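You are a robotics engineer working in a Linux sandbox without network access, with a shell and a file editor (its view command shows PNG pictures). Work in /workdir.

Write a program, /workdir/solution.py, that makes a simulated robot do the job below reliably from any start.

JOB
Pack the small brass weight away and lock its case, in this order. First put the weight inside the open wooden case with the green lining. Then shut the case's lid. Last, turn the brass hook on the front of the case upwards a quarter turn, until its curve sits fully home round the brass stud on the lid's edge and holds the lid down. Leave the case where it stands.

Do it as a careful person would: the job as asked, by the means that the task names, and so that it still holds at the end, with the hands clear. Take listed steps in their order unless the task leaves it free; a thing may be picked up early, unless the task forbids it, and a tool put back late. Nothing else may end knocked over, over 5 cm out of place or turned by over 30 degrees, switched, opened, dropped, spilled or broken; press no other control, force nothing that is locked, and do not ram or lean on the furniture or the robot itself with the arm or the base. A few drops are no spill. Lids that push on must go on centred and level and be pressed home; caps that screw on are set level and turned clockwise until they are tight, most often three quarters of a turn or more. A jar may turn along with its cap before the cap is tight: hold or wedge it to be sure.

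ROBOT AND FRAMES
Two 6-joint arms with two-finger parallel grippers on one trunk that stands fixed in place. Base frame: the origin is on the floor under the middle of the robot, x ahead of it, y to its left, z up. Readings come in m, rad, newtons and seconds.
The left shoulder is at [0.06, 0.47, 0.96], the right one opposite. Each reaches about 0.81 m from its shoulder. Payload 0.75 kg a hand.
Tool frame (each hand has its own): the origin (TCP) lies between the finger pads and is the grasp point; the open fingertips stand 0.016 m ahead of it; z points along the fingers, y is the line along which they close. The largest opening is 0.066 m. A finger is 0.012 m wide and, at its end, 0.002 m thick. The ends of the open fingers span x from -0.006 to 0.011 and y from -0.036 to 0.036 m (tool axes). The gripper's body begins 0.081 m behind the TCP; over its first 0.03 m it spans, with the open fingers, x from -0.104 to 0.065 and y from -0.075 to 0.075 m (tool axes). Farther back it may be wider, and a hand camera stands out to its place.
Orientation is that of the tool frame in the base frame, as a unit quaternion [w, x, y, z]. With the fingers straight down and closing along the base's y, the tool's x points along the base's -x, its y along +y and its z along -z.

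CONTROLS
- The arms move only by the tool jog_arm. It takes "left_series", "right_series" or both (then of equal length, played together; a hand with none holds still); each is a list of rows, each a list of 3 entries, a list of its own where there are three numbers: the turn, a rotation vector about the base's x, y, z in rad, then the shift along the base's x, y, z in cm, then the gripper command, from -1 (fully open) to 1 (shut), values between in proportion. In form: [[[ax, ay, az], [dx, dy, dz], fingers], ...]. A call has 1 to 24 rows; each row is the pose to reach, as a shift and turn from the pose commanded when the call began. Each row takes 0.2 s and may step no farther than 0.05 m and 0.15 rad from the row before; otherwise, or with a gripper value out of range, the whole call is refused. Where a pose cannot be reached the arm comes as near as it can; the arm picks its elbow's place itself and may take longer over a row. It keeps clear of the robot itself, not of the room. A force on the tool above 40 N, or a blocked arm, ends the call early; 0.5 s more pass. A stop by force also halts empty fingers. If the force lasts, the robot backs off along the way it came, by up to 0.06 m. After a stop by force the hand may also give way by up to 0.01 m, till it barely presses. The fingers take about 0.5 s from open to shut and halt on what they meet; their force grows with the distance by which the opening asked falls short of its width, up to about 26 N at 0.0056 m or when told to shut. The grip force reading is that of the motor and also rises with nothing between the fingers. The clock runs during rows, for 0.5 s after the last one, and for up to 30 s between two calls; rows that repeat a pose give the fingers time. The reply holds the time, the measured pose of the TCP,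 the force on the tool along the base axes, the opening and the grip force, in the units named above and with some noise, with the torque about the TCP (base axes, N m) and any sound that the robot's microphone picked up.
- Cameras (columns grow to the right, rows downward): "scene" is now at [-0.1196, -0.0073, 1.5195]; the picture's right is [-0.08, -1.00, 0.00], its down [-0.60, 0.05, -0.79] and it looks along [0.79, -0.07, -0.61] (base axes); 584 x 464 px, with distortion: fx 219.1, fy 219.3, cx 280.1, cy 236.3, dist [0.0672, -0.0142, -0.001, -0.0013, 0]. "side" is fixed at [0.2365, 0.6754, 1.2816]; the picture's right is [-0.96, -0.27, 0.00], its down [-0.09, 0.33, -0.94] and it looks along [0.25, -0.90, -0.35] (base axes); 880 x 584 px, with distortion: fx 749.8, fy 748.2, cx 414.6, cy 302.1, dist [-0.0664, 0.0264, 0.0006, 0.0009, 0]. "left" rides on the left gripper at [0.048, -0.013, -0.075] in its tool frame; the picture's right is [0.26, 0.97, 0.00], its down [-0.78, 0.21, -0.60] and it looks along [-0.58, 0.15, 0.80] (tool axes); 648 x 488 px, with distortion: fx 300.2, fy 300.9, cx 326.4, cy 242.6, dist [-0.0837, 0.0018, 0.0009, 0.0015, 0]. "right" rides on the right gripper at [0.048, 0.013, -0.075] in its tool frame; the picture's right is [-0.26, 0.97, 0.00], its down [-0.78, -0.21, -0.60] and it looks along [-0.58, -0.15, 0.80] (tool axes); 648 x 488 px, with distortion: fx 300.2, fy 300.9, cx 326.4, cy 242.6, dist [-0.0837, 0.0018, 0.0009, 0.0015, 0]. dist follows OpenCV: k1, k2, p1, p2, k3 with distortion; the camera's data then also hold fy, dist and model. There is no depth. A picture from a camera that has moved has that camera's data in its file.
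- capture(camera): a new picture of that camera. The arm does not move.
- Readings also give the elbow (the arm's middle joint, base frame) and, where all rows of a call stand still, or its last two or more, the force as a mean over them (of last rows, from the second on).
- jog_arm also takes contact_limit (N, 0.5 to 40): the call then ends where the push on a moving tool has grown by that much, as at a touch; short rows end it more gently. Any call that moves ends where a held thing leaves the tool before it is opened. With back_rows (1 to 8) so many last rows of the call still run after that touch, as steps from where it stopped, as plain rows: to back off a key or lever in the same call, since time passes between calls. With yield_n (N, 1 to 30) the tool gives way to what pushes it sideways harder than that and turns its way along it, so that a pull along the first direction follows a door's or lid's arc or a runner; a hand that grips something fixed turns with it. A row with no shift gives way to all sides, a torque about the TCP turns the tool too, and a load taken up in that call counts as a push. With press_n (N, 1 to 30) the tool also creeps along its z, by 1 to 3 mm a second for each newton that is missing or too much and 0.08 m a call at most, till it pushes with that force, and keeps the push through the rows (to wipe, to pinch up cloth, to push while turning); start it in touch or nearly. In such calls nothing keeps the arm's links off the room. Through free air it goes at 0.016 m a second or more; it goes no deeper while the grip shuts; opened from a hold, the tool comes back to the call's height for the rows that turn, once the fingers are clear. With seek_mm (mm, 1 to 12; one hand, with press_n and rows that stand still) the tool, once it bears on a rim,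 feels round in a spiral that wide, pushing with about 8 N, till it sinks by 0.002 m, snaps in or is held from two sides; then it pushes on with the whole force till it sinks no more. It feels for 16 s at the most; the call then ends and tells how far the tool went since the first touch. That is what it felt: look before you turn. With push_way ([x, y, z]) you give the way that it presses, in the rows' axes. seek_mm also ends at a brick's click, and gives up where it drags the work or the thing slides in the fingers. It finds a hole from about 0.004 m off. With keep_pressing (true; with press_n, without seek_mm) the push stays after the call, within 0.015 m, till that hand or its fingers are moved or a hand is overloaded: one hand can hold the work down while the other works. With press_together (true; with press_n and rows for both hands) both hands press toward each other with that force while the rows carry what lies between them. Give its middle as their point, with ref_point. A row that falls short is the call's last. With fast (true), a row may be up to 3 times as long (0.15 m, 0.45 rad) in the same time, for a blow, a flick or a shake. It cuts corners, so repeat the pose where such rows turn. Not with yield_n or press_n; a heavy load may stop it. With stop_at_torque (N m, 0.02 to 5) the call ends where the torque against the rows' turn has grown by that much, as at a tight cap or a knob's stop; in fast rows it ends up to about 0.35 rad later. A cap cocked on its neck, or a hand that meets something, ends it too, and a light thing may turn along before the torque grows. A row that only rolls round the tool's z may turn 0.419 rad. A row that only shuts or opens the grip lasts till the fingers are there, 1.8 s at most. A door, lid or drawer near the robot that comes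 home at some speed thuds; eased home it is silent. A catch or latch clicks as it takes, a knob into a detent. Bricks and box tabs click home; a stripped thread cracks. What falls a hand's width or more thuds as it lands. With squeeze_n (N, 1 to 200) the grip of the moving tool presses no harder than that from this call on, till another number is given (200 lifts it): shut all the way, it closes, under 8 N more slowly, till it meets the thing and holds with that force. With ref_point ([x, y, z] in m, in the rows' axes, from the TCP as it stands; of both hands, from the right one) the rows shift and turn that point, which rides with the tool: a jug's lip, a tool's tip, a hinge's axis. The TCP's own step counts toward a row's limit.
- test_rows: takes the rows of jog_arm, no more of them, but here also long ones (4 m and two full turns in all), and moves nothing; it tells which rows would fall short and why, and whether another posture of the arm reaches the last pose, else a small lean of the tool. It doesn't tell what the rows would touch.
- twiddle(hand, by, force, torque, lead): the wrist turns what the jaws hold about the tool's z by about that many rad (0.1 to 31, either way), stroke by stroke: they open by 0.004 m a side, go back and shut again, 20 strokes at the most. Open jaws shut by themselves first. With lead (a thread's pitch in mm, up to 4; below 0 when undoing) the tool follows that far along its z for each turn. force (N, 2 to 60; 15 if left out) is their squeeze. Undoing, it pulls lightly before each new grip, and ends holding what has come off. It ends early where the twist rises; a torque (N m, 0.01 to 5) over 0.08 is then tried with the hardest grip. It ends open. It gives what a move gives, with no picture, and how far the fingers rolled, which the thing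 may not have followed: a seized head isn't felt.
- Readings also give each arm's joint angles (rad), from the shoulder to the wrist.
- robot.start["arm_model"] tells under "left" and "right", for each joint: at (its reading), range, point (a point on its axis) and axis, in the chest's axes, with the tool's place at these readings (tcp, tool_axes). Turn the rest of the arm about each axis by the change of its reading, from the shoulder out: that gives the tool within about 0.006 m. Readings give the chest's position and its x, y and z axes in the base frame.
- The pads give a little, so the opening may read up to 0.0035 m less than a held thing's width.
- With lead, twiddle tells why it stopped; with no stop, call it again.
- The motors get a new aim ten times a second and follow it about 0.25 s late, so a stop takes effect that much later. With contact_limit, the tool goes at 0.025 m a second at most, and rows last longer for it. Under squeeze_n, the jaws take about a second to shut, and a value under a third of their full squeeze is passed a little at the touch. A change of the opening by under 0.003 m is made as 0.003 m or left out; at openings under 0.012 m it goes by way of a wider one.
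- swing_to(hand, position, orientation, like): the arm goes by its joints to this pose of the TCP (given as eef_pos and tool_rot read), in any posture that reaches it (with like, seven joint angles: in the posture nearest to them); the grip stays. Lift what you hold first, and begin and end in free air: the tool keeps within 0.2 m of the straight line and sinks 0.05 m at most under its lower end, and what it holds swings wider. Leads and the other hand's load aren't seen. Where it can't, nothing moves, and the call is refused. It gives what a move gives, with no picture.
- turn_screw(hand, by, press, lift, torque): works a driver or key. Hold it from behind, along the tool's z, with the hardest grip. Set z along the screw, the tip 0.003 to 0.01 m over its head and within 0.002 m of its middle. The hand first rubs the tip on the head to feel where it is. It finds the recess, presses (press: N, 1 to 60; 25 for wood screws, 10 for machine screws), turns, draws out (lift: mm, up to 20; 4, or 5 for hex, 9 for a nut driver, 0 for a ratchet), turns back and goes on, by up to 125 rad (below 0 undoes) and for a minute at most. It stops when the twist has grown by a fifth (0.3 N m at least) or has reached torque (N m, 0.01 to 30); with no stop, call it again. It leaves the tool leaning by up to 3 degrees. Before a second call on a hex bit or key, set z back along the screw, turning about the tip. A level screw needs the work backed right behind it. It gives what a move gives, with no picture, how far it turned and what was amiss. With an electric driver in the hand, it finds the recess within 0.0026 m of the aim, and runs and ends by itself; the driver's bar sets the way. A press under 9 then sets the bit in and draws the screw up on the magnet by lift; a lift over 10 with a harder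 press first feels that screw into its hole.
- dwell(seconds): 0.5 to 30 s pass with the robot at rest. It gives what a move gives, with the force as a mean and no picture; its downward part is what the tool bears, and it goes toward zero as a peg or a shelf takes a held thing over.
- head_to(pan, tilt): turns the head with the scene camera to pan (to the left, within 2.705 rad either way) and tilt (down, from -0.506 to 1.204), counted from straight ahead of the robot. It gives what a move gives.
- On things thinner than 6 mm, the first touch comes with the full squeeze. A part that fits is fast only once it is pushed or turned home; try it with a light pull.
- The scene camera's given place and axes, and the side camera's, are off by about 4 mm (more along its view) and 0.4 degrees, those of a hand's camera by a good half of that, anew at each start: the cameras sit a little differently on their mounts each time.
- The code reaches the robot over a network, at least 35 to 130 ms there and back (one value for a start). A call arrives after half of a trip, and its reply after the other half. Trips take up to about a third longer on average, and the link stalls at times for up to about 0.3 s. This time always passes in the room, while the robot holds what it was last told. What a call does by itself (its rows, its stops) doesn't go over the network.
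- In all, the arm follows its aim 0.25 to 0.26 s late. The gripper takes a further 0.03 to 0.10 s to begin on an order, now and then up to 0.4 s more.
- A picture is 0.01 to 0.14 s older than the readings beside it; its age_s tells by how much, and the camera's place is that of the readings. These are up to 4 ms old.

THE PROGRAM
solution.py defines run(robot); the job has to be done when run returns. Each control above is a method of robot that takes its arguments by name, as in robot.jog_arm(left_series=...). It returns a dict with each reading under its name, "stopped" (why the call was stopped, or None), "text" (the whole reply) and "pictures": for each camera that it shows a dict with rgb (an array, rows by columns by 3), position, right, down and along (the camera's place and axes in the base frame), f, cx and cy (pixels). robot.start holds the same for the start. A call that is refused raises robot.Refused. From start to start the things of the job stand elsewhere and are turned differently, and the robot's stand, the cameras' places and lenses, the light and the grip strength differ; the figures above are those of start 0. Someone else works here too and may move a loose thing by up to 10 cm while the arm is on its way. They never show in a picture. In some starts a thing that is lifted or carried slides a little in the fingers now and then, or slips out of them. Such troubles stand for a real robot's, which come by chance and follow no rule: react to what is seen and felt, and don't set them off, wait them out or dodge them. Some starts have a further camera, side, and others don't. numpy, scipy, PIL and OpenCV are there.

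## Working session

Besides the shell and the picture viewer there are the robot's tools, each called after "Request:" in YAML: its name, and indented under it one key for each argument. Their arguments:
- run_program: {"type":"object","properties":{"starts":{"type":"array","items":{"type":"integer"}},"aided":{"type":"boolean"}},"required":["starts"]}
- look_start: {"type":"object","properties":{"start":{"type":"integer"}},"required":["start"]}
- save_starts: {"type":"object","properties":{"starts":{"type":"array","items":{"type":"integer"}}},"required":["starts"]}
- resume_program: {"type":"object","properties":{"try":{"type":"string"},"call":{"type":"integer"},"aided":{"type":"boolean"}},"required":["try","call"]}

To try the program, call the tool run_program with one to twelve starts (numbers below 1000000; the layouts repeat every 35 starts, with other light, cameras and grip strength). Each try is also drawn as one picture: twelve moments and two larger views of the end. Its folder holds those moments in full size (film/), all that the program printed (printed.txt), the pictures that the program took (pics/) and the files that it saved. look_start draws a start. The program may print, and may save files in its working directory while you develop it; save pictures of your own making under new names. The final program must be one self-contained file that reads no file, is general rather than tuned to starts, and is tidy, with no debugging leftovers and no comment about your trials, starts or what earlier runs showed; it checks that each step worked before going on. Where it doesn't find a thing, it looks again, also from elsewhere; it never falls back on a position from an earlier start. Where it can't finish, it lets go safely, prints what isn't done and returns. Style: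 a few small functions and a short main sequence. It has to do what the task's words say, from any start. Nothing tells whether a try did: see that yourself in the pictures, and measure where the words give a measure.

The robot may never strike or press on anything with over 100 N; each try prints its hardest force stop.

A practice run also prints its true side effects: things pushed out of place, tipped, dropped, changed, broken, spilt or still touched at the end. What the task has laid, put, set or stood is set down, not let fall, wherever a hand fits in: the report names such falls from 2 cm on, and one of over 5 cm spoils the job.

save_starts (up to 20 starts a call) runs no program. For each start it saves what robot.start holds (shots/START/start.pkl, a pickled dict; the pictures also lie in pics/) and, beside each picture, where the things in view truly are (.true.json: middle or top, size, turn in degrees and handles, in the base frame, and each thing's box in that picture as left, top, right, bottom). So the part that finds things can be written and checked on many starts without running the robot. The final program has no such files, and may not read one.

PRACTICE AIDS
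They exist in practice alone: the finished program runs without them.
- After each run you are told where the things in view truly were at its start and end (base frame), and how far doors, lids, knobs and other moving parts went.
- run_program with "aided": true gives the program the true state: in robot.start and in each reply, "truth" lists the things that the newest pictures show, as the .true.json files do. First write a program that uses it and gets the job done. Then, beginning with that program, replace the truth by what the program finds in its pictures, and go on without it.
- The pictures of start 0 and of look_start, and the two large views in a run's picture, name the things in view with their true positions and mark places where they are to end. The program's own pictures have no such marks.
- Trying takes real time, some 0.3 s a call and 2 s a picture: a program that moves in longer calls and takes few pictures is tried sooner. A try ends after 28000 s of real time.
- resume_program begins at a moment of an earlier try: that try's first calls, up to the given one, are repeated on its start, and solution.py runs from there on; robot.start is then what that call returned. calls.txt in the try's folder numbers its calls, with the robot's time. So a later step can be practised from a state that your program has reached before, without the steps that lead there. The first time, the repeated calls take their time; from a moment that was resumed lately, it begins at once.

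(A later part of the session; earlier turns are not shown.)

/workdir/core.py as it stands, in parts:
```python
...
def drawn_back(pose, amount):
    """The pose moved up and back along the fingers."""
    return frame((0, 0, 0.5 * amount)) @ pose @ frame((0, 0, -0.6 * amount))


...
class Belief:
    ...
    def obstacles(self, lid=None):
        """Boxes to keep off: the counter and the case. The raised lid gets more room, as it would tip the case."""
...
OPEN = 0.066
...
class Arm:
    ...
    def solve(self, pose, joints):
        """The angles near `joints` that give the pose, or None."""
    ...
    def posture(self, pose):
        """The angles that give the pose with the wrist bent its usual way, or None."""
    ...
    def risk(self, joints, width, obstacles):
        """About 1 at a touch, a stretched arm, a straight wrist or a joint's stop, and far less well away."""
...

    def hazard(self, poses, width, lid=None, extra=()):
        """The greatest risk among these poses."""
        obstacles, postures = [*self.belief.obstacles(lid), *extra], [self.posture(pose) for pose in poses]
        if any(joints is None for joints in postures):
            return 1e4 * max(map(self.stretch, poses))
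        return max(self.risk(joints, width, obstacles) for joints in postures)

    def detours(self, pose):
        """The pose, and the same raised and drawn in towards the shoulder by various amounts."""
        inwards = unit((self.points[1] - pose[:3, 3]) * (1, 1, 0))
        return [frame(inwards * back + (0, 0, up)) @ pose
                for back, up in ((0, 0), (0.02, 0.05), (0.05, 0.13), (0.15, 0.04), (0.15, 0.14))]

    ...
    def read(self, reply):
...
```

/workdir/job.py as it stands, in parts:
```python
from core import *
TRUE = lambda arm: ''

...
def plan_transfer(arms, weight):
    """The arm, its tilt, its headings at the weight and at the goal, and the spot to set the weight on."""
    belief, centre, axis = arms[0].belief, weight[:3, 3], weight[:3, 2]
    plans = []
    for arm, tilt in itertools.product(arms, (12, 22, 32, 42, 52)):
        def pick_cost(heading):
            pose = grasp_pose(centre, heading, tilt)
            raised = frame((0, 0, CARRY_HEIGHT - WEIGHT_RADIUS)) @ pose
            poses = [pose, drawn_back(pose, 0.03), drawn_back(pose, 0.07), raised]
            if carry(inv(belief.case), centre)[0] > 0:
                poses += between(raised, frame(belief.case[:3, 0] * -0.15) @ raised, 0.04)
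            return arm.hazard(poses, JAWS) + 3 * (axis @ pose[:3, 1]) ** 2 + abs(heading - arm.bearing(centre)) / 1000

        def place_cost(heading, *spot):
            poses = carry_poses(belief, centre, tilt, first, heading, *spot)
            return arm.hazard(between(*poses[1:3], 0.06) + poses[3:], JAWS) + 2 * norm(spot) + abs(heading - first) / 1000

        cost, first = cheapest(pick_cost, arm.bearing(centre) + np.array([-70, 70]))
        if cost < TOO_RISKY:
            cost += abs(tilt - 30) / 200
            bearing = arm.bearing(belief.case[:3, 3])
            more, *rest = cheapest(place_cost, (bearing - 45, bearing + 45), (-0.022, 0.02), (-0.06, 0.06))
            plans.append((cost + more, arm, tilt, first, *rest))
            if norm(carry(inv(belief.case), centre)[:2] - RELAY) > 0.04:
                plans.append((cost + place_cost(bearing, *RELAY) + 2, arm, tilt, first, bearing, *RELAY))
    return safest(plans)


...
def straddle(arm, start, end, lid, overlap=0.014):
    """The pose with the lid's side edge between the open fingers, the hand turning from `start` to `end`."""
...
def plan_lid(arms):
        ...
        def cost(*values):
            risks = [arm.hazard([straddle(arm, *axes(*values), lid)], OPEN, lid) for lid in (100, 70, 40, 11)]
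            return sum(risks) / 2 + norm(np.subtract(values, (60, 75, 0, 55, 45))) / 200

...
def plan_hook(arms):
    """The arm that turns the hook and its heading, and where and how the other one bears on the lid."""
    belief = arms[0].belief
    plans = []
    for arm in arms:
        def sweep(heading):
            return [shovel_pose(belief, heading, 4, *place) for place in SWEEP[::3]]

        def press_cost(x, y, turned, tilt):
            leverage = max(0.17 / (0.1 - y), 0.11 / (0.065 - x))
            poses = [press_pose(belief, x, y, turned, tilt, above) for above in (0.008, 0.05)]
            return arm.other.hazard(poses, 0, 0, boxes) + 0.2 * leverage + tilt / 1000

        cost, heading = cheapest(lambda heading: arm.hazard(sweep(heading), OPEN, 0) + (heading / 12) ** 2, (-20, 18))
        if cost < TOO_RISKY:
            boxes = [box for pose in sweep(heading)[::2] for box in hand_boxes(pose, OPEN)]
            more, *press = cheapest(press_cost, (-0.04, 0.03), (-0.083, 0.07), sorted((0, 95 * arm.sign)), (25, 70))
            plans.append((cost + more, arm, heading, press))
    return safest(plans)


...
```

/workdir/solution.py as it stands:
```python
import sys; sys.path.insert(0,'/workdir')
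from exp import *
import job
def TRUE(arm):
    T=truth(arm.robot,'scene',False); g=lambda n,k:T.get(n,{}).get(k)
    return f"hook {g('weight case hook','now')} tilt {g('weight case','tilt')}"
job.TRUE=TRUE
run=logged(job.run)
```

View /workdir/v/a.png

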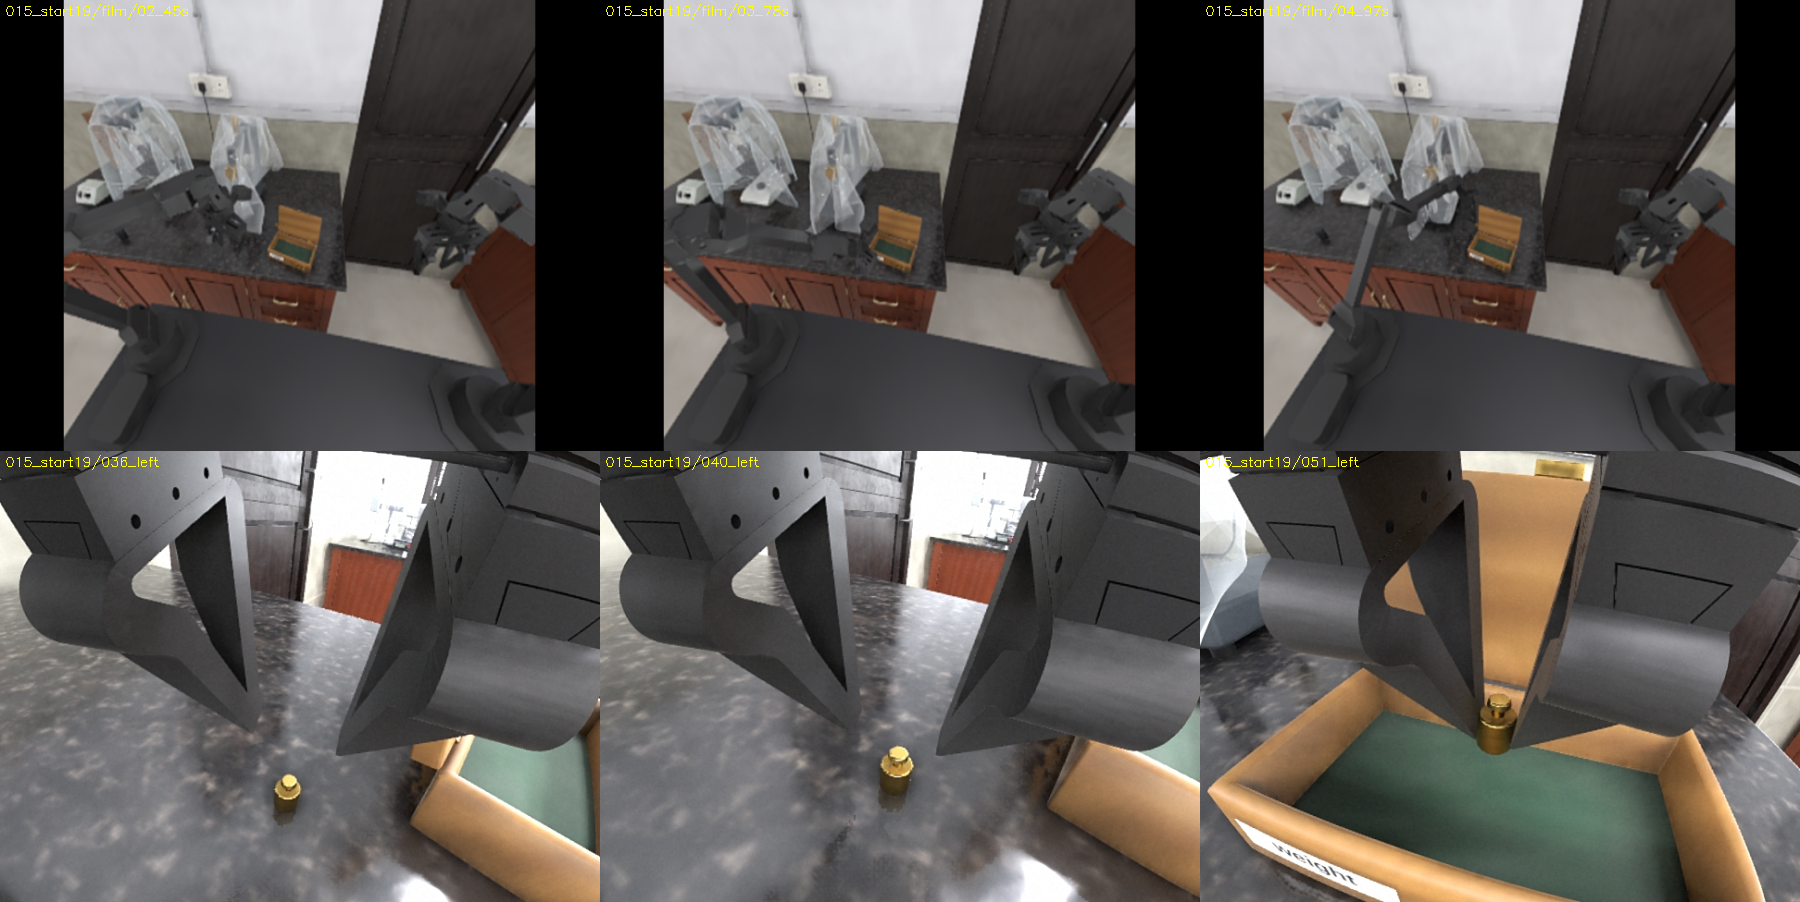

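```bash
cd /workdir && python3 - <<'EOF'
from exp import *
import glob
for s in (19,23):
    st,log,notes=pickle.load(open(f'runs/015_start{s}/log.pkl','rb')); last=None
    for i,(n,k,r) in enumerate(log,1):
        for t in r.get('truth',[]):
            if t['name']=='travelling microscope cover' and str(t.get('centre'))+str(t.get('corners'))!=last:
                last=str(t.get('centre'))+str(t.get('corners')); print(s,i,{k:v for k,v in t.items() if k not in('name','box')})
out=[]
for s in (19,23):
    f=sorted(glob.glob(f'runs/015_start{s}/film/*.png')); out.append(np.hstack([cv2.resize(im[int(.18*im.shape[0]):int(.62*im.shape[0]),int(.25*im.shape[1]):int(.6*im.shape[1])],(400,400),interpolation=cv2.INTER_CUBIC) for im in (cv2.imread(f[j]) for j in (1,4,6,11))]))
cv2.imwrite('v/a.png',np.vstack(out))
EOF
```

```text
19 23 {'centre': [0.732, 0.392, 1.06], 'corners': [[1.043, 0.33, 0.975], [0.981, 0.544, 0.85], [0.512, 0.555, 0.85], [0.427, 0.314, 0.963]], 'top_z': 1.25, 'own_corners': [[0.981, 0.544, 0.85], [0.512, 0.555, 0.85], [0.509, 0.258, 0.877], [0.967, 0.309, 0.915]], 'lies_open': 0.23}
19 24 {'centre': [0.726, 0.402, 1.066], 'corners': [[0.421, 0.419, 0.975], [1.029, 0.327, 0.971], [0.981, 0.536, 0.85], [0.429, 0.519, 0.867]], 'top_z': 1.251, 'own_corners': [[0.981, 0.536, 0.85], [0.429, 0.519, 0.867], [0.548, 0.351, 0.911], [0.953, 0.302, 0.915]], 'lies_open': 0.24}
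19 25 {'centre': [0.726, 0.402, 1.066], 'corners': [[0.423, 0.417, 0.975], [1.007, 0.307, 0.938], [0.981, 0.536, 0.85], [0.431, 0.515, 0.866]], 'top_z': 1.251, 'own_corners': [[0.981, 0.536, 0.85], [0.431, 0.515, 0.866], [0.548, 0.351, 0.911], [0.953, 0.3, 0.911]], 'lies_open': 0.23}
19 26 {'centre': [0.727, 0.401, 1.066], 'corners': [[1.03, 0.326, 0.974], [0.983, 0.527, 0.85], [0.445, 0.513, 0.86], [0.516, 0.333, 1.101]], 'top_z': 1.25, 'own_corners': [[0.983, 0.527, 0.85], [0.445, 0.513, 0.86], [0.537, 0.362, 0.91], [0.953, 0.306, 0.915]], 'lies_open': 0.23}
19 27 {'centre': [0.729, 0.4, 1.064], 'corners': [[0.516, 0.329, 1.104], [1.038, 0.341, 0.988], [0.983, 0.527, 0.85], [0.456, 0.499, 0.85]], 'top_z': 1.251, 'own_corners': [[0.983, 0.527, 0.85], [0.456, 0.499, 0.85], [0.545, 0.352, 0.909], [0.949, 0.306, 0.917]], 'lies_open': 0.23}
19 28 {'centre': [0.729, 0.4, 1.064], 'corners': [[0.507, 0.338, 1.087], [1.038, 0.341, 0.988], [0.983, 0.527, 0.85], [0.455, 0.499, 0.85]], 'top_z': 1.251, 'own_corners': [[0.983, 0.527, 0.85], [0.455, 0.499, 0.85], [0.546, 0.355, 0.909], [0.95, 0.305, 0.916]], 'lies_open': 0.23}
19 29 {'centre': [0.728, 0.402, 1.066], 'corners': [[1.03, 0.329, 0.973], [0.983, 0.527, 0.85], [0.444, 0.516, 0.865], [0.514, 0.336, 1.102]], 'top_z': 1.251, 'own_corners': [[0.983, 0.527, 0.85], [0.444, 0.516, 0.865], [0.536, 0.362, 0.913], [0.951, 0.307, 0.916]], 'lies_open': 0.23}
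19 30 {'centre': [0.729, 0.401, 1.065], 'corners': [[0.513, 0.334, 1.103], [1.028, 0.329, 0.972], [0.983, 0.527, 0.85], [0.454, 0.502, 0.855]], 'top_z': 1.251, 'own_corners': [[0.983, 0.527, 0.85], [0.454, 0.502, 0.855], [0.537, 0.363, 0.912], [0.951, 0.306, 0.915]], 'lies_open': 0.23}
19 31 {'centre': [0.729, 0.4, 1.065], 'corners': [[0.513, 0.333, 1.104], [1.029, 0.33, 0.972], [0.983, 0.527, 0.85], [0.453, 0.5, 0.854]], 'top_z': 1.251, 'own_corners': [[0.983, 0.527, 0.85], [0.453, 0.5, 0.854], [0.539, 0.364, 0.91], [0.952, 0.306, 0.915]], 'lies_open': 0.23}
19 32 {'centre': [0.729, 0.4, 1.065], 'corners': [[0.513, 0.333, 1.104], [1.03, 0.33, 0.973], [0.983, 0.527, 0.85], [0.453, 0.5, 0.854]], 'top_z': 1.251, 'own_corners': [[0.983, 0.527, 0.85], [0.453, 0.5, 0.854], [0.539, 0.363, 0.909], [0.953, 0.305, 0.915]], 'lies_open': 0.23}
19 33 {'centre': [0.738, 0.388, 1.062], 'corners': [[0.476, 0.332, 1.032], [1.049, 0.32, 0.975], [0.996, 0.522, 0.85], [0.483, 0.505, 0.85]], 'top_z': 1.248, 'own_corners': [[0.996, 0.522, 0.85], [0.483, 0.505, 0.85], [0.582, 0.318, 0.896], [0.976, 0.295, 0.914]], 'lies_open': 0.23}
19 34 {'centre': [0.738, 0.388, 1.059], 'corners': [[0.472, 0.326, 0.999], [1.046, 0.327, 0.974], [0.995, 0.519, 0.85], [0.494, 0.521, 0.85]], 'top_z': 1.249, 'own_corners': [[0.995, 0.519, 0.85], [0.494, 0.521, 0.85], [0.555, 0.313, 0.882], [0.974, 0.298, 0.912]], 'lies_open': 0.23}
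19 35 {'centre': [0.736, 0.388, 1.059], 'corners': [[0.972, 0.256, 0.913], [0.995, 0.519, 0.85], [0.505, 0.527, 0.85], [0.437, 0.33, 0.963]], 'top_z': 1.249, 'own_corners': [[0.995, 0.519, 0.85], [0.505, 0.527, 0.85], [0.521, 0.315, 0.885], [0.973, 0.299, 0.913]], 'lies_open': 0.23}
23 1 {'centre': [0.743, 0.428, 1.059], 'corners': [[0.857, 0.233, 0.954], [1.066, 0.469, 0.874], [0.568, 0.635, 0.881], [0.408, 0.414, 0.994]], 'top_z': 1.241, 'own_corners': [[1.066, 0.469, 0.874], [0.568, 0.635, 0.881], [0.502, 0.336, 0.9], [0.94, 0.315, 0.886]], 'lies_open': 0.24}
```

View /workdir/v/a.png

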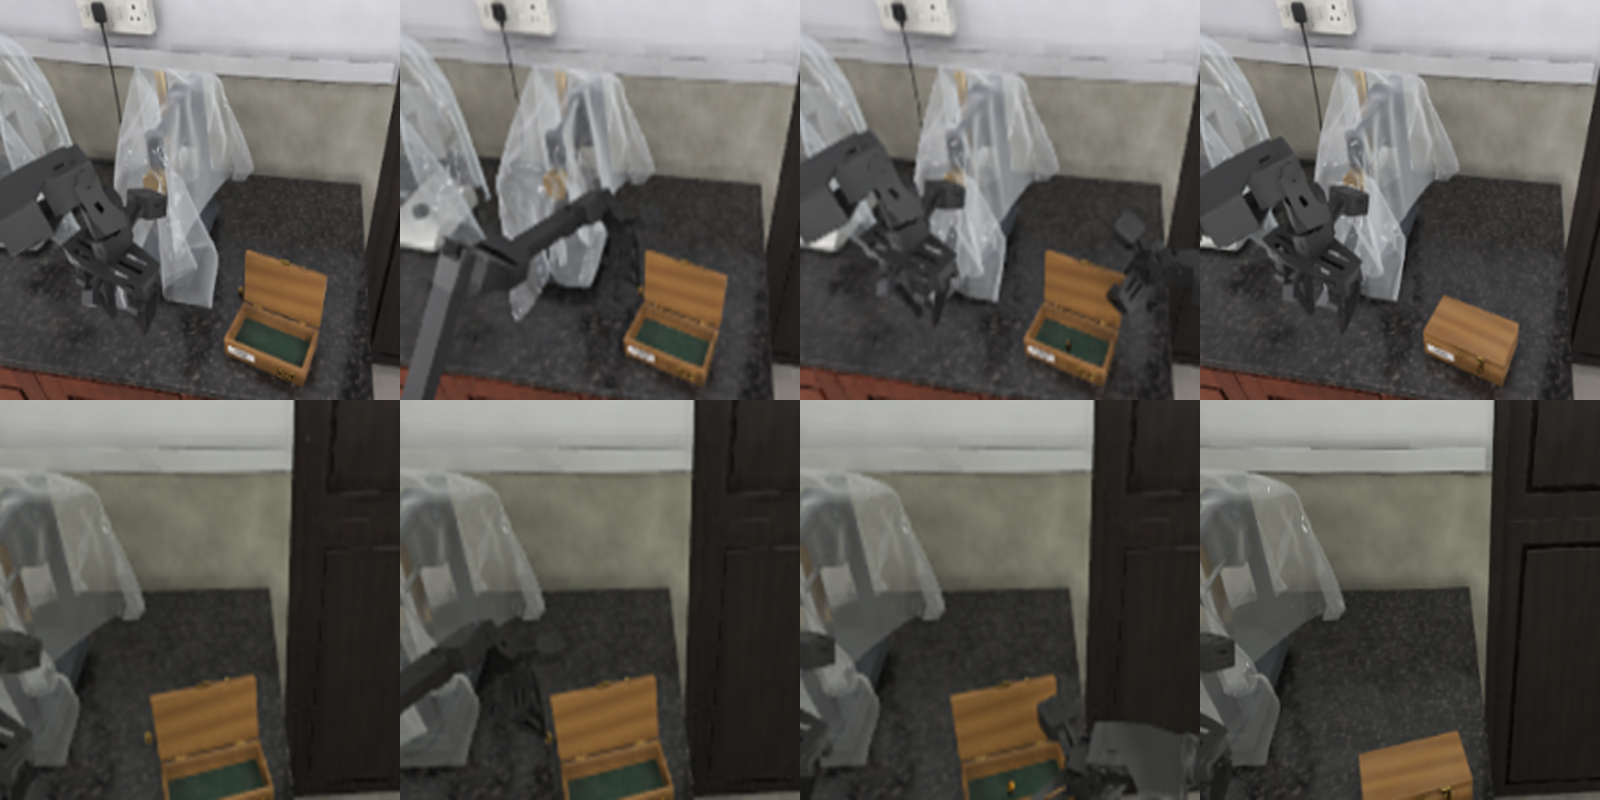

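```bash
cd /workdir && cat > ed.py <<'EOF'
"tiny editing helper"
class F:
    def __init__(s,p): s.p=p; s.t=open(p).read()
    def rep(s,a,b):
        assert a in s.t,a
        s.t=s.t.replace(a,b); return s
    def cut(s,a,b,new):
        i=s.t.index(a); j=s.t.index(b,i) if b else len(s.t); s.t=s.t[:i]+new+s.t[j:]; return s
    def save(s): open(s.p,'w').write(s.t)
EOF
python3 - <<'EOF'
from ed import F
f=F('core.py')
f.cut('    def hazard(self','    def detours','''    def risks(self, poses, width, lids=None, extra=()):
        """The risks along a path of poses, with the lid at the given angles; huge if the path is out of reach."""
        stretch, joints, found = max(map(self.stretch, poses)), None, []
        for pose, lid in zip(poses, lids or [None] * len(poses)):
            joints = None if stretch > 0.995 else self.solve(pose, joints) if found else self.posture(pose)
            if joints is None:
                return [1e4 * stretch]
            found.append(self.risk(joints, width, [*self.belief.obstacles(lid), *extra]))
        return found

    def hazard(self, poses, width, extra=()):
        return max(self.risks(poses, width, extra=extra))

''').save()
f=F('job.py')
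f.rep('''            risks = [arm.hazard([straddle(arm, *axes(*values), lid)], OPEN, lid) for lid in (100, 70, 40, 11)]
''','''            risks = arm.risks([straddle(arm, *axes(*values), lid) for lid in lids], OPEN, lids)
''').rep('''    plans = []
    for arm in arms:
        def axes(''','''    plans, lids = [], (100, 75, 50, 30, 11)
    for arm in arms:
        def axes(''')
f.rep("arm.other.hazard(poses, 0, 0, boxes)","arm.other.hazard(poses, 0, boxes)").rep("arm.hazard(sweep(heading), OPEN, 0)","arm.hazard(sweep(heading), OPEN)")
f.rep('''            poses = [pose, drawn_back(pose, 0.03), drawn_back(pose, 0.07), raised]
''','''            poses = [drawn_back(pose, 0.07), drawn_back(pose, 0.03), pose, raised]
''')
f.save()
EOF
cat > build.py <<'EOF'
"core.py + job.py -> one file, without the development lines"
import re,sys
text=open('core.py').read().rstrip()+'\n'+open('job.py').read().replace('from core import *\n','',1)
lines=[l for l in text.split('\n') if not re.search(r"^\s*print\('|\.debug\b|\.scores\b|^TRUE =",l)]
open(sys.argv[1] if len(sys.argv)>1 else 'solution.py','w').write(re.sub(r'\n{4,}','\n\n\n','\n'.join(lines)))
EOF
cp solution.py devsol.py; python3 build.py; python3 -c "import solution"; wc solution.py; export OMP_NUM_THREADS=1 OPENBLAS_NUM_THREADS=1; python3 t3.py l
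```

```text
 1073  6179 50632 solution.py
0 0.82 r (61, 80) -0.2 (25, 38) el 1.1 |  11s
1 1.0 r (60, 85) -0.1 (37, 45) el 0.92 |  10s
2 0.76 r (59, 80) -0.2 (26, 36) el 1.25 |  11s
3 0.82 r (55, 74) -0.0 (48, 48) el 1.03 |  10s
4 0.83 r (67, 70) -0.1 (25, 44) el 1.05 |  11s
5 0.78 r (58, 80) -0.2 (26, 36) el 1.54 |  11s
6 0.78 r (57, 79) -0.1 (26, 37) el 1.06 |  10s
7 0.92 r (72, 73) -0.1 (33, 50) el 0.91 |  10s
8 0.84 r (59, 73) -0.1 (40, 41) el 1.56 |  11s
9 0.86 r (69, 45) -0.1 (25, 52) el 1.49 |  11s
10 0.77 r (60, 74) -0.2 (25, 37) el 1.14 |  6s
11 0.84 r (64, 67) -0.2 (25, 38) el 1.56 |  12s
12 0.78 r (60, 81) -0.2 (26, 36) el 1.53 |  12s
13 1.27 r (66, 88) 0.0 (46, 50) el 0.84 |  11s
14 0.82 r (62, 79) -0.2 (27, 38) el 1.08 |  11s
15 2.31 r (45, 89) 0.2 (33, 51) el 0.67 |  10s
16 0.81 r (64, 45) -0.2 (27, 52) el 1.27 |  11s
17 0.82 r (62, 79) -0.2 (27, 38) el 1.08 |  11s
18 0.85 r (65, 72) -0.2 (26, 36) el 1.7 |  12s
19 0.74 r (66, 46) -0.1 (29, 57) el 1.22 |  12s
20 0.8 r (64, 76) -0.2 (26, 37) el 1.38 |  12s
21 0.91 r (54, 88) -0.0 (26, 37) el 0.92 |  12s
22 1.09 r (59, 88) 0.0 (38, 45) el 0.87 |  11s
23 0.77 r (60, 76) -0.2 (25, 37) el 1.25 |  13s
24 1.0 r (60, 86) -0.0 (38, 45) el 0.91 |  13s
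25 0.81 r (66, 46) -0.1 (26, 52) el 1.2 |  12s
26 0.79 r (59, 78) -0.2 (27, 36) el 1.45 |  12s
27 0.77 r (61, 77) -0.2 (25, 37) el 1.27 |  9s
28 0.82 r (71, 45) -0.1 (26, 54) el 1.44 |  12s
29 0.82 r (62, 79) -0.2 (27, 38) el 1.08 |  11s
30 0.78 r (57, 84) -0.1 (28, 34) el 1.7 |  11s
31 2.13 r (55, 90) 0.1 (74, 58) el 0.68 |  8s
32 0.81 r (71, 62) -0.1 (30, 51) el 0.99 |  11s
33 0.77 r (61, 77) -0.2 (26, 36) el 1.17 |  11s
34 0.82 r (63, 51) -0.2 (25, 48) el 1.12 |  11s
```

Request:
run_program:
  starts: [65,37]

```text
start 65: the program ran to its end; ended at 268 s after 109 calls; force stops 0; side effects: none; picture: runs/016_start65/film.png
truly, at the start (base frame, m): 20 gram weight middle [0.396, 0.174, 0.86], turned 178.0 degrees; weight case middle [0.44, -0.047, 0.872], turned -77.0 degrees; weight case lid middle [0.511, -0.031, 0.947], turned to 100.0 degrees (shut 0.0, open 100.0); weight case hook middle [0.396, -0.117, 0.873], turned to 90.0 degrees (shut 0.0, open 90.0); travelling microscope screw drum middle [0.554, 0.368, 1.12], turned to 0.0 degrees (shut 0.0, open 3600.0)
truly, at the end (base frame, m): 20 gram weight middle [0.448, -0.027, 0.868], turned 170.0 degrees; weight case middle [0.446, -0.044, 0.872], turned -77.0 degrees; weight case lid middle [0.446, -0.044, 0.902], turned to -0.0 degrees (shut 0.0, open 100.0); weight case hook middle [0.4, -0.104, 0.889], turned to 0.0 degrees (shut 0.0, open 90.0); travelling microscope screw drum middle [0.554, 0.368, 1.12], turned to 0.0 degrees (shut 0.0, open 3600.0)
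truly, parts that move: weight case lid turns from 0 (shut) to 100 (open) degrees: 100 at the start, -0 to 100 on the way, -0 at the end; weight case hook turns from 0 (shut) to 90 (open) degrees: 90 at the start, -0 to 90 on the way, 0 at the end; travelling microscope screw drum turns from 0 (shut) to 3600 (open) degrees: 0 at the start, 0 to 0 on the way, 0 at the end; microscope bench third top drawer slides from 0 (shut) to 370 (open) mm: 0 at the start, 0 to 0 on the way, 0 at the end; microscope bench third upper drawer slides from 0 (shut) to 370 (open) mm: 0 at the start, 0 to 0 on the way, 0 at the end
Done.

start 37: the program ran to its end; ended at 265 s after 105 calls; force stops 0; side effects: none; picture: runs/016_start37/film.png
truly, at the start (base frame, m): 20 gram weight middle [0.433, 0.162, 0.86], turned -112.0 degrees; weight case middle [0.508, -0.004, 0.872], turned -78.0 degrees; weight case lid middle [0.579, 0.01, 0.947], turned to 100.0 degrees (shut 0.0, open 100.0); weight case hook middle [0.462, -0.073, 0.873], turned to 90.0 degrees (shut 0.0, open 90.0); travelling microscope screw drum middle [0.554, 0.368, 1.12], turned to 0.0 degrees (shut 0.0, open 3600.0)
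truly, at the end (base frame, m): 20 gram weight middle [0.506, 0.024, 0.868], turned -109.0 degrees; weight case middle [0.51, -0.002, 0.872], turned -78.0 degrees; weight case lid middle [0.51, -0.002, 0.902], turned to -0.0 degrees (shut 0.0, open 100.0); weight case hook middle [0.462, -0.061, 0.889], turned to 0.0 degrees (shut 0.0, open 90.0); travelling microscope screw drum middle [0.554, 0.368, 1.12], turned to 0.0 degrees (shut 0.0, open 3600.0)
truly, parts that move: weight case lid turns from 0 (shut) to 100 (open) degrees: 100 at the start, -0 to 100 on the way, -0 at the end; weight case hook turns from 0 (shut) to 90 (open) degrees: 90 at the start, -0 to 90 on the way, 0 at the end; travelling microscope screw drum turns from 0 (shut) to 3600 (open) degrees: 0 at the start, 0 to 0 on the way, 0 at the end; microscope bench third top drawer slides from 0 (shut) to 370 (open) mm: 0 at the start, 0 to 0 on the way, 0 at the end; microscope bench third upper drawer slides from 0 (shut) to 370 (open) mm: 0 at the start, 0 to 0 on the way, 0 at the end
Done.
```

```bash
cd /workdir && cp solution.py good_016.py && cp devsol.py solution.py
```

```text
(no output)
```

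Request:
run_program:
  starts: [4,5,7,8,9,12,16,18]
  aided: true

```text
start 4: the program ran to its end; ended at 278 s after 117 calls; force stops 0; side effects: none; picture: runs/017_start4/film.png
truly, at the start (base frame, m): 20 gram weight middle [0.397, 0.107, 0.86], turned 169.0 degrees; weight case middle [0.57, 0.044, 0.872], turned -99.0 degrees; weight case lid middle [0.642, 0.033, 0.947], turned to 100.0 degrees (shut 0.0, open 100.0); weight case hook middle [0.503, -0.005, 0.873], turned to 90.0 degrees (shut 0.0, open 90.0); travelling microscope screw drum middle [0.554, 0.318, 1.12], turned to 0.0 degrees (shut 0.0, open 3600.0)
truly, at the end (base frame, m): 20 gram weight middle [0.584, 0.074, 0.868], turned 172.0 degrees; weight case middle [0.573, 0.046, 0.872], turned -99.0 degrees; weight case lid middle [0.573, 0.046, 0.902], turned to -0.0 degrees (shut 0.0, open 100.0); weight case hook middle [0.508, 0.007, 0.889], turned to 0.0 degrees (shut 0.0, open 90.0); travelling microscope screw drum middle [0.554, 0.318, 1.12], turned to 0.0 degrees (shut 0.0, open 3600.0)
truly, parts that move: weight case lid turns from 0 (shut) to 100 (open) degrees: 100 at the start, -0 to 100 on the way, -0 at the end; weight case hook turns from 0 (shut) to 90 (open) degrees: 90 at the start, -0 to 90 on the way, 0 at the end; travelling microscope screw drum turns from 0 (shut) to 3600 (open) degrees: 0 at the start, 0 to 0 on the way, 0 at the end; microscope bench third top drawer slides from 0 (shut) to 370 (open) mm: 0 at the start, 0 to 0 on the way, 0 at the end; microscope bench third upper drawer slides from 0 (shut) to 370 (open) mm: 0 at the start, 0 to 0 on the way, 0 at the end; travelling microscope carriage slides from 0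 (shut) to 50 (open) mm: 0 at the start, 0 to 0 on the way, 0 at the end
Done.

start 5: the program ran to its end; ended at 278 s after 124 calls; force stops 0; side effects: none; picture: runs/017_start5/film.png
truly, at the start (base frame, m): 20 gram weight middle [0.396, 0.068, 0.86], turned 171.0 degrees; weight case middle [0.486, -0.033, 0.872], turned -82.0 degrees; weight case lid middle [0.558, -0.024, 0.947], turned to 100.0 degrees (shut 0.0, open 100.0); weight case hook middle [0.436, -0.099, 0.873], turned to 90.0 degrees (shut 0.0, open 90.0); travelling microscope screw drum middle [0.554, 0.318, 1.12], turned to 0.0 degrees (shut 0.0, open 3600.0)
truly, at the end (base frame, m): 20 gram weight middle [0.498, -0.035, 0.868], turned 158.0 degrees; weight case middle [0.489, -0.028, 0.872], turned -84.0 degrees; weight case lid middle [0.489, -0.028, 0.902], turned to -0.0 degrees (shut 0.0, open 100.0); weight case hook middle [0.436, -0.083, 0.889], turned to 0.0 degrees (shut 0.0, open 90.0); travelling microscope screw drum middle [0.554, 0.318, 1.12], turned to 0.0 degrees (shut 0.0, open 3600.0)
truly, parts that move: weight case lid turns from 0 (shut) to 100 (open) degrees: 100 at the start, -0 to 100 on the way, -0 at the end; weight case hook turns from 0 (shut) to 90 (open) degrees: 90 at the start, -0 to 90 on the way, 0 at the end; travelling microscope screw drum turns from 0 (shut) to 3600 (open) degrees: 0 at the start, 0 to 0 on the way, 0 at the end; microscope bench third top drawer slides from 0 (shut) to 370 (open) mm: 0 at the start, 0 to 0 on the way, 0 at the end; microscope bench third upper drawer slides from 0 (shut) to 370 (open) mm: 0 at the start, 0 to 0 on the way, 0 at the end
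Done.

start 7: the program ran to its end; ended at 313 s after 135 calls; force stops 0; side effects: none; picture: runs/017_start7/film.png
truly, at the start (base frame, m): 20 gram weight middle [0.445, 0.231, 0.86], turned -179.0 degrees; weight case middle [0.566, 0.093, 0.872], turned -101.0 degrees; weight case lid middle [0.637, 0.079, 0.947], turned to 100.0 degrees (shut 0.0, open 100.0); weight case hook middle [0.497, 0.047, 0.873], turned to 90.0 degrees (shut 0.0, open 90.0); travelling microscope screw drum middle [0.554, 0.418, 1.12], turned to 0.0 degrees (shut 0.0, open 3600.0); travelling microscope cover middle [0.733, 0.442, 1.06], its own corners [[0.981, 0.594, 0.85], [0.513, 0.605, 0.85], [0.509, 0.308, 0.877], [0.967, 0.359, 0.915]], 23% lying open
truly, at the end (base frame, m): 20 gram weight middle [0.581, 0.106, 0.868], turned 165.0 degrees; weight case middle [0.568, 0.096, 0.872], turned -103.0 degrees; weight case lid middle [0.568, 0.096, 0.902], turned to -0.0 degrees (shut 0.0, open 100.0); weight case hook middle [0.5, 0.061, 0.889], turned to 0.0 degrees (shut 0.0, open 90.0); travelling microscope screw drum middle [0.554, 0.418, 1.12], turned to 0.0 degrees (shut 0.0, open 3600.0)
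truly, parts that move: weight case lid turns from 0 (shut) to 100 (open) degrees: 100 at the start, -0 to 100 on the way, -0 at the end; weight case hook turns from 0 (shut) to 90 (open) degrees: 90 at the start, -0 to 90 on the way, 0 at the end; travelling microscope screw drum turns from 0 (shut) to 3600 (open) degrees: 0 at the start, 0 to 0 on the way, 0 at the end; microscope bench third top drawer slides from 0 (shut) to 370 (open) mm: 0 at the start, 0 to 0 on the way, 0 at the end; travelling microscope carriage slides from 0 (shut) to 50 (open) mm: 0 at the start, 0 to 0 on the way, 0 at the end; microscope bench third upper drawer slides from 0 (shut) to 370 (open) mm: 0 at the start, 0 to 0 on the way, 0 at the end; travelling microscope zero button slides from 0 (shut) to 3 (open) mm: -0 at the start, -0 to -0 on the way, -0 at the end
Done.

start 8: the program ran to its end; ended at 305 s after 119 calls; force stops 0; side effects: none; picture: runs/017_start8/film.png
truly, at the start (base frame, m): 20 gram weight middle [0.436, 0.106, 0.86], turned -97.0 degrees; weight case middle [0.501, -0.113, 0.872], turned -84.0 degrees; weight case lid middle [0.573, -0.105, 0.947], turned to 100.0 degrees (shut 0.0, open 100.0); weight case hook middle [0.449, -0.178, 0.873], turned to 90.0 degrees (shut 0.0, open 90.0); travelling microscope screw drum middle [0.554, 0.318, 1.12], turned to 0.0 degrees (shut 0.0, open 3600.0)
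truly, at the end (base frame, m): 20 gram weight middle [0.524, -0.093, 0.868], turned -150.0 degrees; weight case middle [0.502, -0.108, 0.872], turned -85.0 degrees; weight case lid middle [0.502, -0.108, 0.902], turned to -0.0 degrees (shut 0.0, open 100.0); weight case hook middle [0.448, -0.161, 0.889], turned to 0.0 degrees (shut 0.0, open 90.0); travelling microscope screw drum middle [0.554, 0.318, 1.12], turned to 0.0 degrees (shut 0.0, open 3600.0)
truly, parts that move: weight case lid turns from 0 (shut) to 100 (open) degrees: 100 at the start, -0 to 100 on the way, -0 at the end; weight case hook turns from 0 (shut) to 90 (open) degrees: 90 at the start, -0 to 90 on the way, 0 at the end; travelling microscope screw drum turns from 0 (shut) to 3600 (open) degrees: 0 at the start, 0 to 0 on the way, 0 at the end; microscope bench third top drawer slides from 0 (shut) to 370 (open) mm: 0 at the start, 0 to 0 on the way, 0 at the end; microscope bench third upper drawer slides from 0 (shut) to 370 (open) mm: 0 at the start, 0 to 0 on the way, 0 at the end
Done.

start 9: the program ran to its end; ended at 354 s after 145 calls; force stops 0; side effects: none; picture: runs/017_start9/film.png
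truly, at the start (base frame, m): 20 gram weight middle [0.441, 0.056, 0.86], turned 72.0 degrees; weight case middle [0.494, -0.097, 0.872], turned -102.0 degrees; weight case lid middle [0.565, -0.112, 0.947], turned to 100.0 degrees (shut 0.0, open 100.0); weight case hook middle [0.425, -0.142, 0.873], turned to 90.0 degrees (shut 0.0, open 90.0); travelling microscope screw drum middle [0.554, 0.318, 1.12], turned to 0.0 degrees (shut 0.0, open 3600.0)
truly, at the end (base frame, m): 20 gram weight middle [0.509, -0.094, 0.868], turned -18.0 degrees; weight case middle [0.496, -0.096, 0.872], turned -102.0 degrees; weight case lid middle [0.495, -0.096, 0.902], turned to -0.0 degrees (shut 0.0, open 100.0); weight case hook middle [0.428, -0.131, 0.889], turned to 0.0 degrees (shut 0.0, open 90.0); travelling microscope screw drum middle [0.554, 0.318, 1.12], turned to 0.0 degrees (shut 0.0, open 3600.0)
truly, parts that move: weight case lid turns from 0 (shut) to 100 (open) degrees: 100 at the start, -0 to 100 on the way, -0 at the end; weight case hook turns from 0 (shut) to 90 (open) degrees: 90 at the start, -0 to 90 on the way, 0 at the end; travelling microscope screw drum turns from 0 (shut) to 3600 (open) degrees: 0 at the start, 0 to 0 on the way, 0 at the end; microscope bench third top drawer slides from 0 (shut) to 370 (open) mm: 0 at the start, 0 to 0 on the way, 0 at the end; microscope bench third upper drawer slides from 0 (shut) to 370 (open) mm: 0 at the start, 0 to 0 on the way, 0 at the end; travelling microscope carriage slides from 0 (shut) to 50 (open) mm: 0 at the start, 0 to 0 on the way, 0 at the end
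Done.

start 12: the program ran to its end; ended at 262 s after 116 calls; force stops 0; side effects: none; picture: runs/017_start12/film.png
truly, at the start (base frame, m): 20 gram weight middle [0.466, 0.118, 0.86], turned 31.0 degrees; weight case middle [0.478, -0.034, 0.872], turned -81.0 degrees; weight case lid middle [0.549, -0.022, 0.947], turned to 100.0 degrees (shut 0.0, open 100.0); weight case hook middle [0.43, -0.101, 0.873], turned to 90.0 degrees (shut 0.0, open 90.0); travelling microscope screw drum middle [0.554, 0.368, 1.12], turned to 0.0 degrees (shut 0.0, open 3600.0)
truly, at the end (base frame, m): 20 gram weight middle [0.479, -0.007, 0.868], turned 41.0 degrees; weight case middle [0.482, -0.032, 0.872], turned -80.0 degrees; weight case lid middle [0.481, -0.032, 0.902], turned to -0.0 degrees (shut 0.0, open 100.0); weight case hook middle [0.432, -0.09, 0.889], turned to 0.0 degrees (shut 0.0, open 90.0); travelling microscope screw drum middle [0.554, 0.368, 1.12], turned to 0.0 degrees (shut 0.0, open 3600.0)
truly, parts that move: weight case lid turns from 0 (shut) to 100 (open) degrees: 100 at the start, -0 to 100 on the way, -0 at the end; weight case hook turns from 0 (shut) to 90 (open) degrees: 90 at the start, -0 to 90 on the way, 0 at the end; travelling microscope screw drum turns from 0 (shut) to 3600 (open) degrees: 0 at the start, 0 to 0 on the way, 0 at the end; microscope bench third top drawer slides from 0 (shut) to 370 (open) mm: 0 at the start, 0 to 0 on the way, 0 at the end; microscope bench third upper drawer slides from 0 (shut) to 370 (open) mm: 0 at the start, 0 to 0 on the way, 0 at the end
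Done.

start 16: the program ran to its end; ended at 275 s after 119 calls; force stops 0; side effects: none; picture: runs/017_start16/film.png
truly, at the start (base frame, m): 20 gram weight middle [0.459, 0.143, 0.86], turned 109.0 degrees; weight case middle [0.489, -0.009, 0.872], turned -97.0 degrees; weight case lid middle [0.561, -0.018, 0.947], turned to 100.0 degrees (shut 0.0, open 100.0); weight case hook middle [0.423, -0.059, 0.873], turned to 90.0 degrees (shut 0.0, open 90.0); travelling microscope screw drum middle [0.604, 0.368, 1.12], turned to 0.0 degrees (shut 0.0, open 3600.0)
truly, at the end (base frame, m): 20 gram weight middle [0.506, 0.019, 0.868], turned 96.0 degrees; weight case middle [0.493, -0.004, 0.872], turned -99.0 degrees; weight case lid middle [0.493, -0.004, 0.902], turned to -0.0 degrees (shut 0.0, open 100.0); weight case hook middle [0.427, -0.043, 0.889], turned to 0.0 degrees (shut 0.0, open 90.0); travelling microscope screw drum middle [0.604, 0.368, 1.12], turned to 0.0 degrees (shut 0.0, open 3600.0)
truly, parts that move: weight case lid turns from 0 (shut) to 100 (open) degrees: 100 at the start, -0 to 100 on the way, -0 at the end; weight case hook turns from 0 (shut) to 90 (open) degrees: 90 at the start, -0 to 90 on the way, 0 at the end; travelling microscope screw drum turns from 0 (shut) to 3600 (open) degrees: 0 at the start, 0 to 0 on the way, 0 at the end; microscope bench third top drawer slides from 0 (shut) to 370 (open) mm: 0 at the start, 0 to 0 on the way, 0 at the end; microscope bench third upper drawer slides from 0 (shut) to 370 (open) mm: 0 at the start, 0 to 0 on the way, 0 at the end; travelling microscope carriage slides from 0 (shut) to 50 (open) mm: 0 at the start, 0 to 0 on the way, 0 at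 the end
Done.

start 18: the program ran to its end; ended at 266 s after 123 calls; force stops 0; side effects: none; picture: runs/017_start18/film.png
truly, at the start (base frame, m): 20 gram weight middle [0.453, 0.15, 0.86], turned -102.0 degrees; weight case middle [0.491, -0.07, 0.872], turned -94.0 degrees; weight case lid middle [0.563, -0.076, 0.947], turned to 100.0 degrees (shut 0.0, open 100.0); weight case hook middle [0.428, -0.124, 0.873], turned to 90.0 degrees (shut 0.0, open 90.0); travelling microscope screw drum middle [0.554, 0.368, 1.12], turned to 0.0 degrees (shut 0.0, open 3600.0)
truly, at the end (base frame, m): 20 gram weight middle [0.502, -0.026, 0.868], turned -126.0 degrees; weight case middle [0.495, -0.067, 0.872], turned -95.0 degrees; weight case lid middle [0.495, -0.067, 0.902], turned to -0.0 degrees (shut 0.0, open 100.0); weight case hook middle [0.432, -0.11, 0.889], turned to 0.0 degrees (shut 0.0, open 90.0); travelling microscope screw drum middle [0.554, 0.368, 1.12], turned to 0.0 degrees (shut 0.0, open 3600.0)
truly, parts that move: weight case lid turns from 0 (shut) to 100 (open) degrees: 100 at the start, -0 to 100 on the way, -0 at the end; weight case hook turns from 0 (shut) to 90 (open) degrees: 90 at the start, -0 to 90 on the way, 0 at the end; travelling microscope screw drum turns from 0 (shut) to 3600 (open) degrees: 0 at the start, 0 to 0 on the way, 0 at the end; microscope bench third top drawer slides from 0 (shut) to 370 (open) mm: 0 at the start, 0 to 0 on the way, 0 at the end; microscope bench third upper drawer slides from 0 (shut) to 370 (open) mm: 0 at the start, 0 to 0 on the way, 0 at the end
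Done.
```

```bash
cd /workdir && ls && wc core.py job.py
```

```text
__pycache__
build.py
cal.py
core.py
ctl.py
dev.py
devsol.py
dims.py
ed.py
exp.py
fing.py
fit0.py
good_016.py
hk.py
job.py
kin.py
lay.py
m.py
mont.py
pics
rd.py
rp.py
runs
shots
sol_a.py
solution.py
start0
summ.py
t1.py
t2.py
t3.py
t4.py
t5.py
t6.py
t7.py
tr.py
v
views.pkl
vis.py
z.py
  629  3884 31369 core.py
  459  2406 20352 job.py
 1088  6290 51721 total
```

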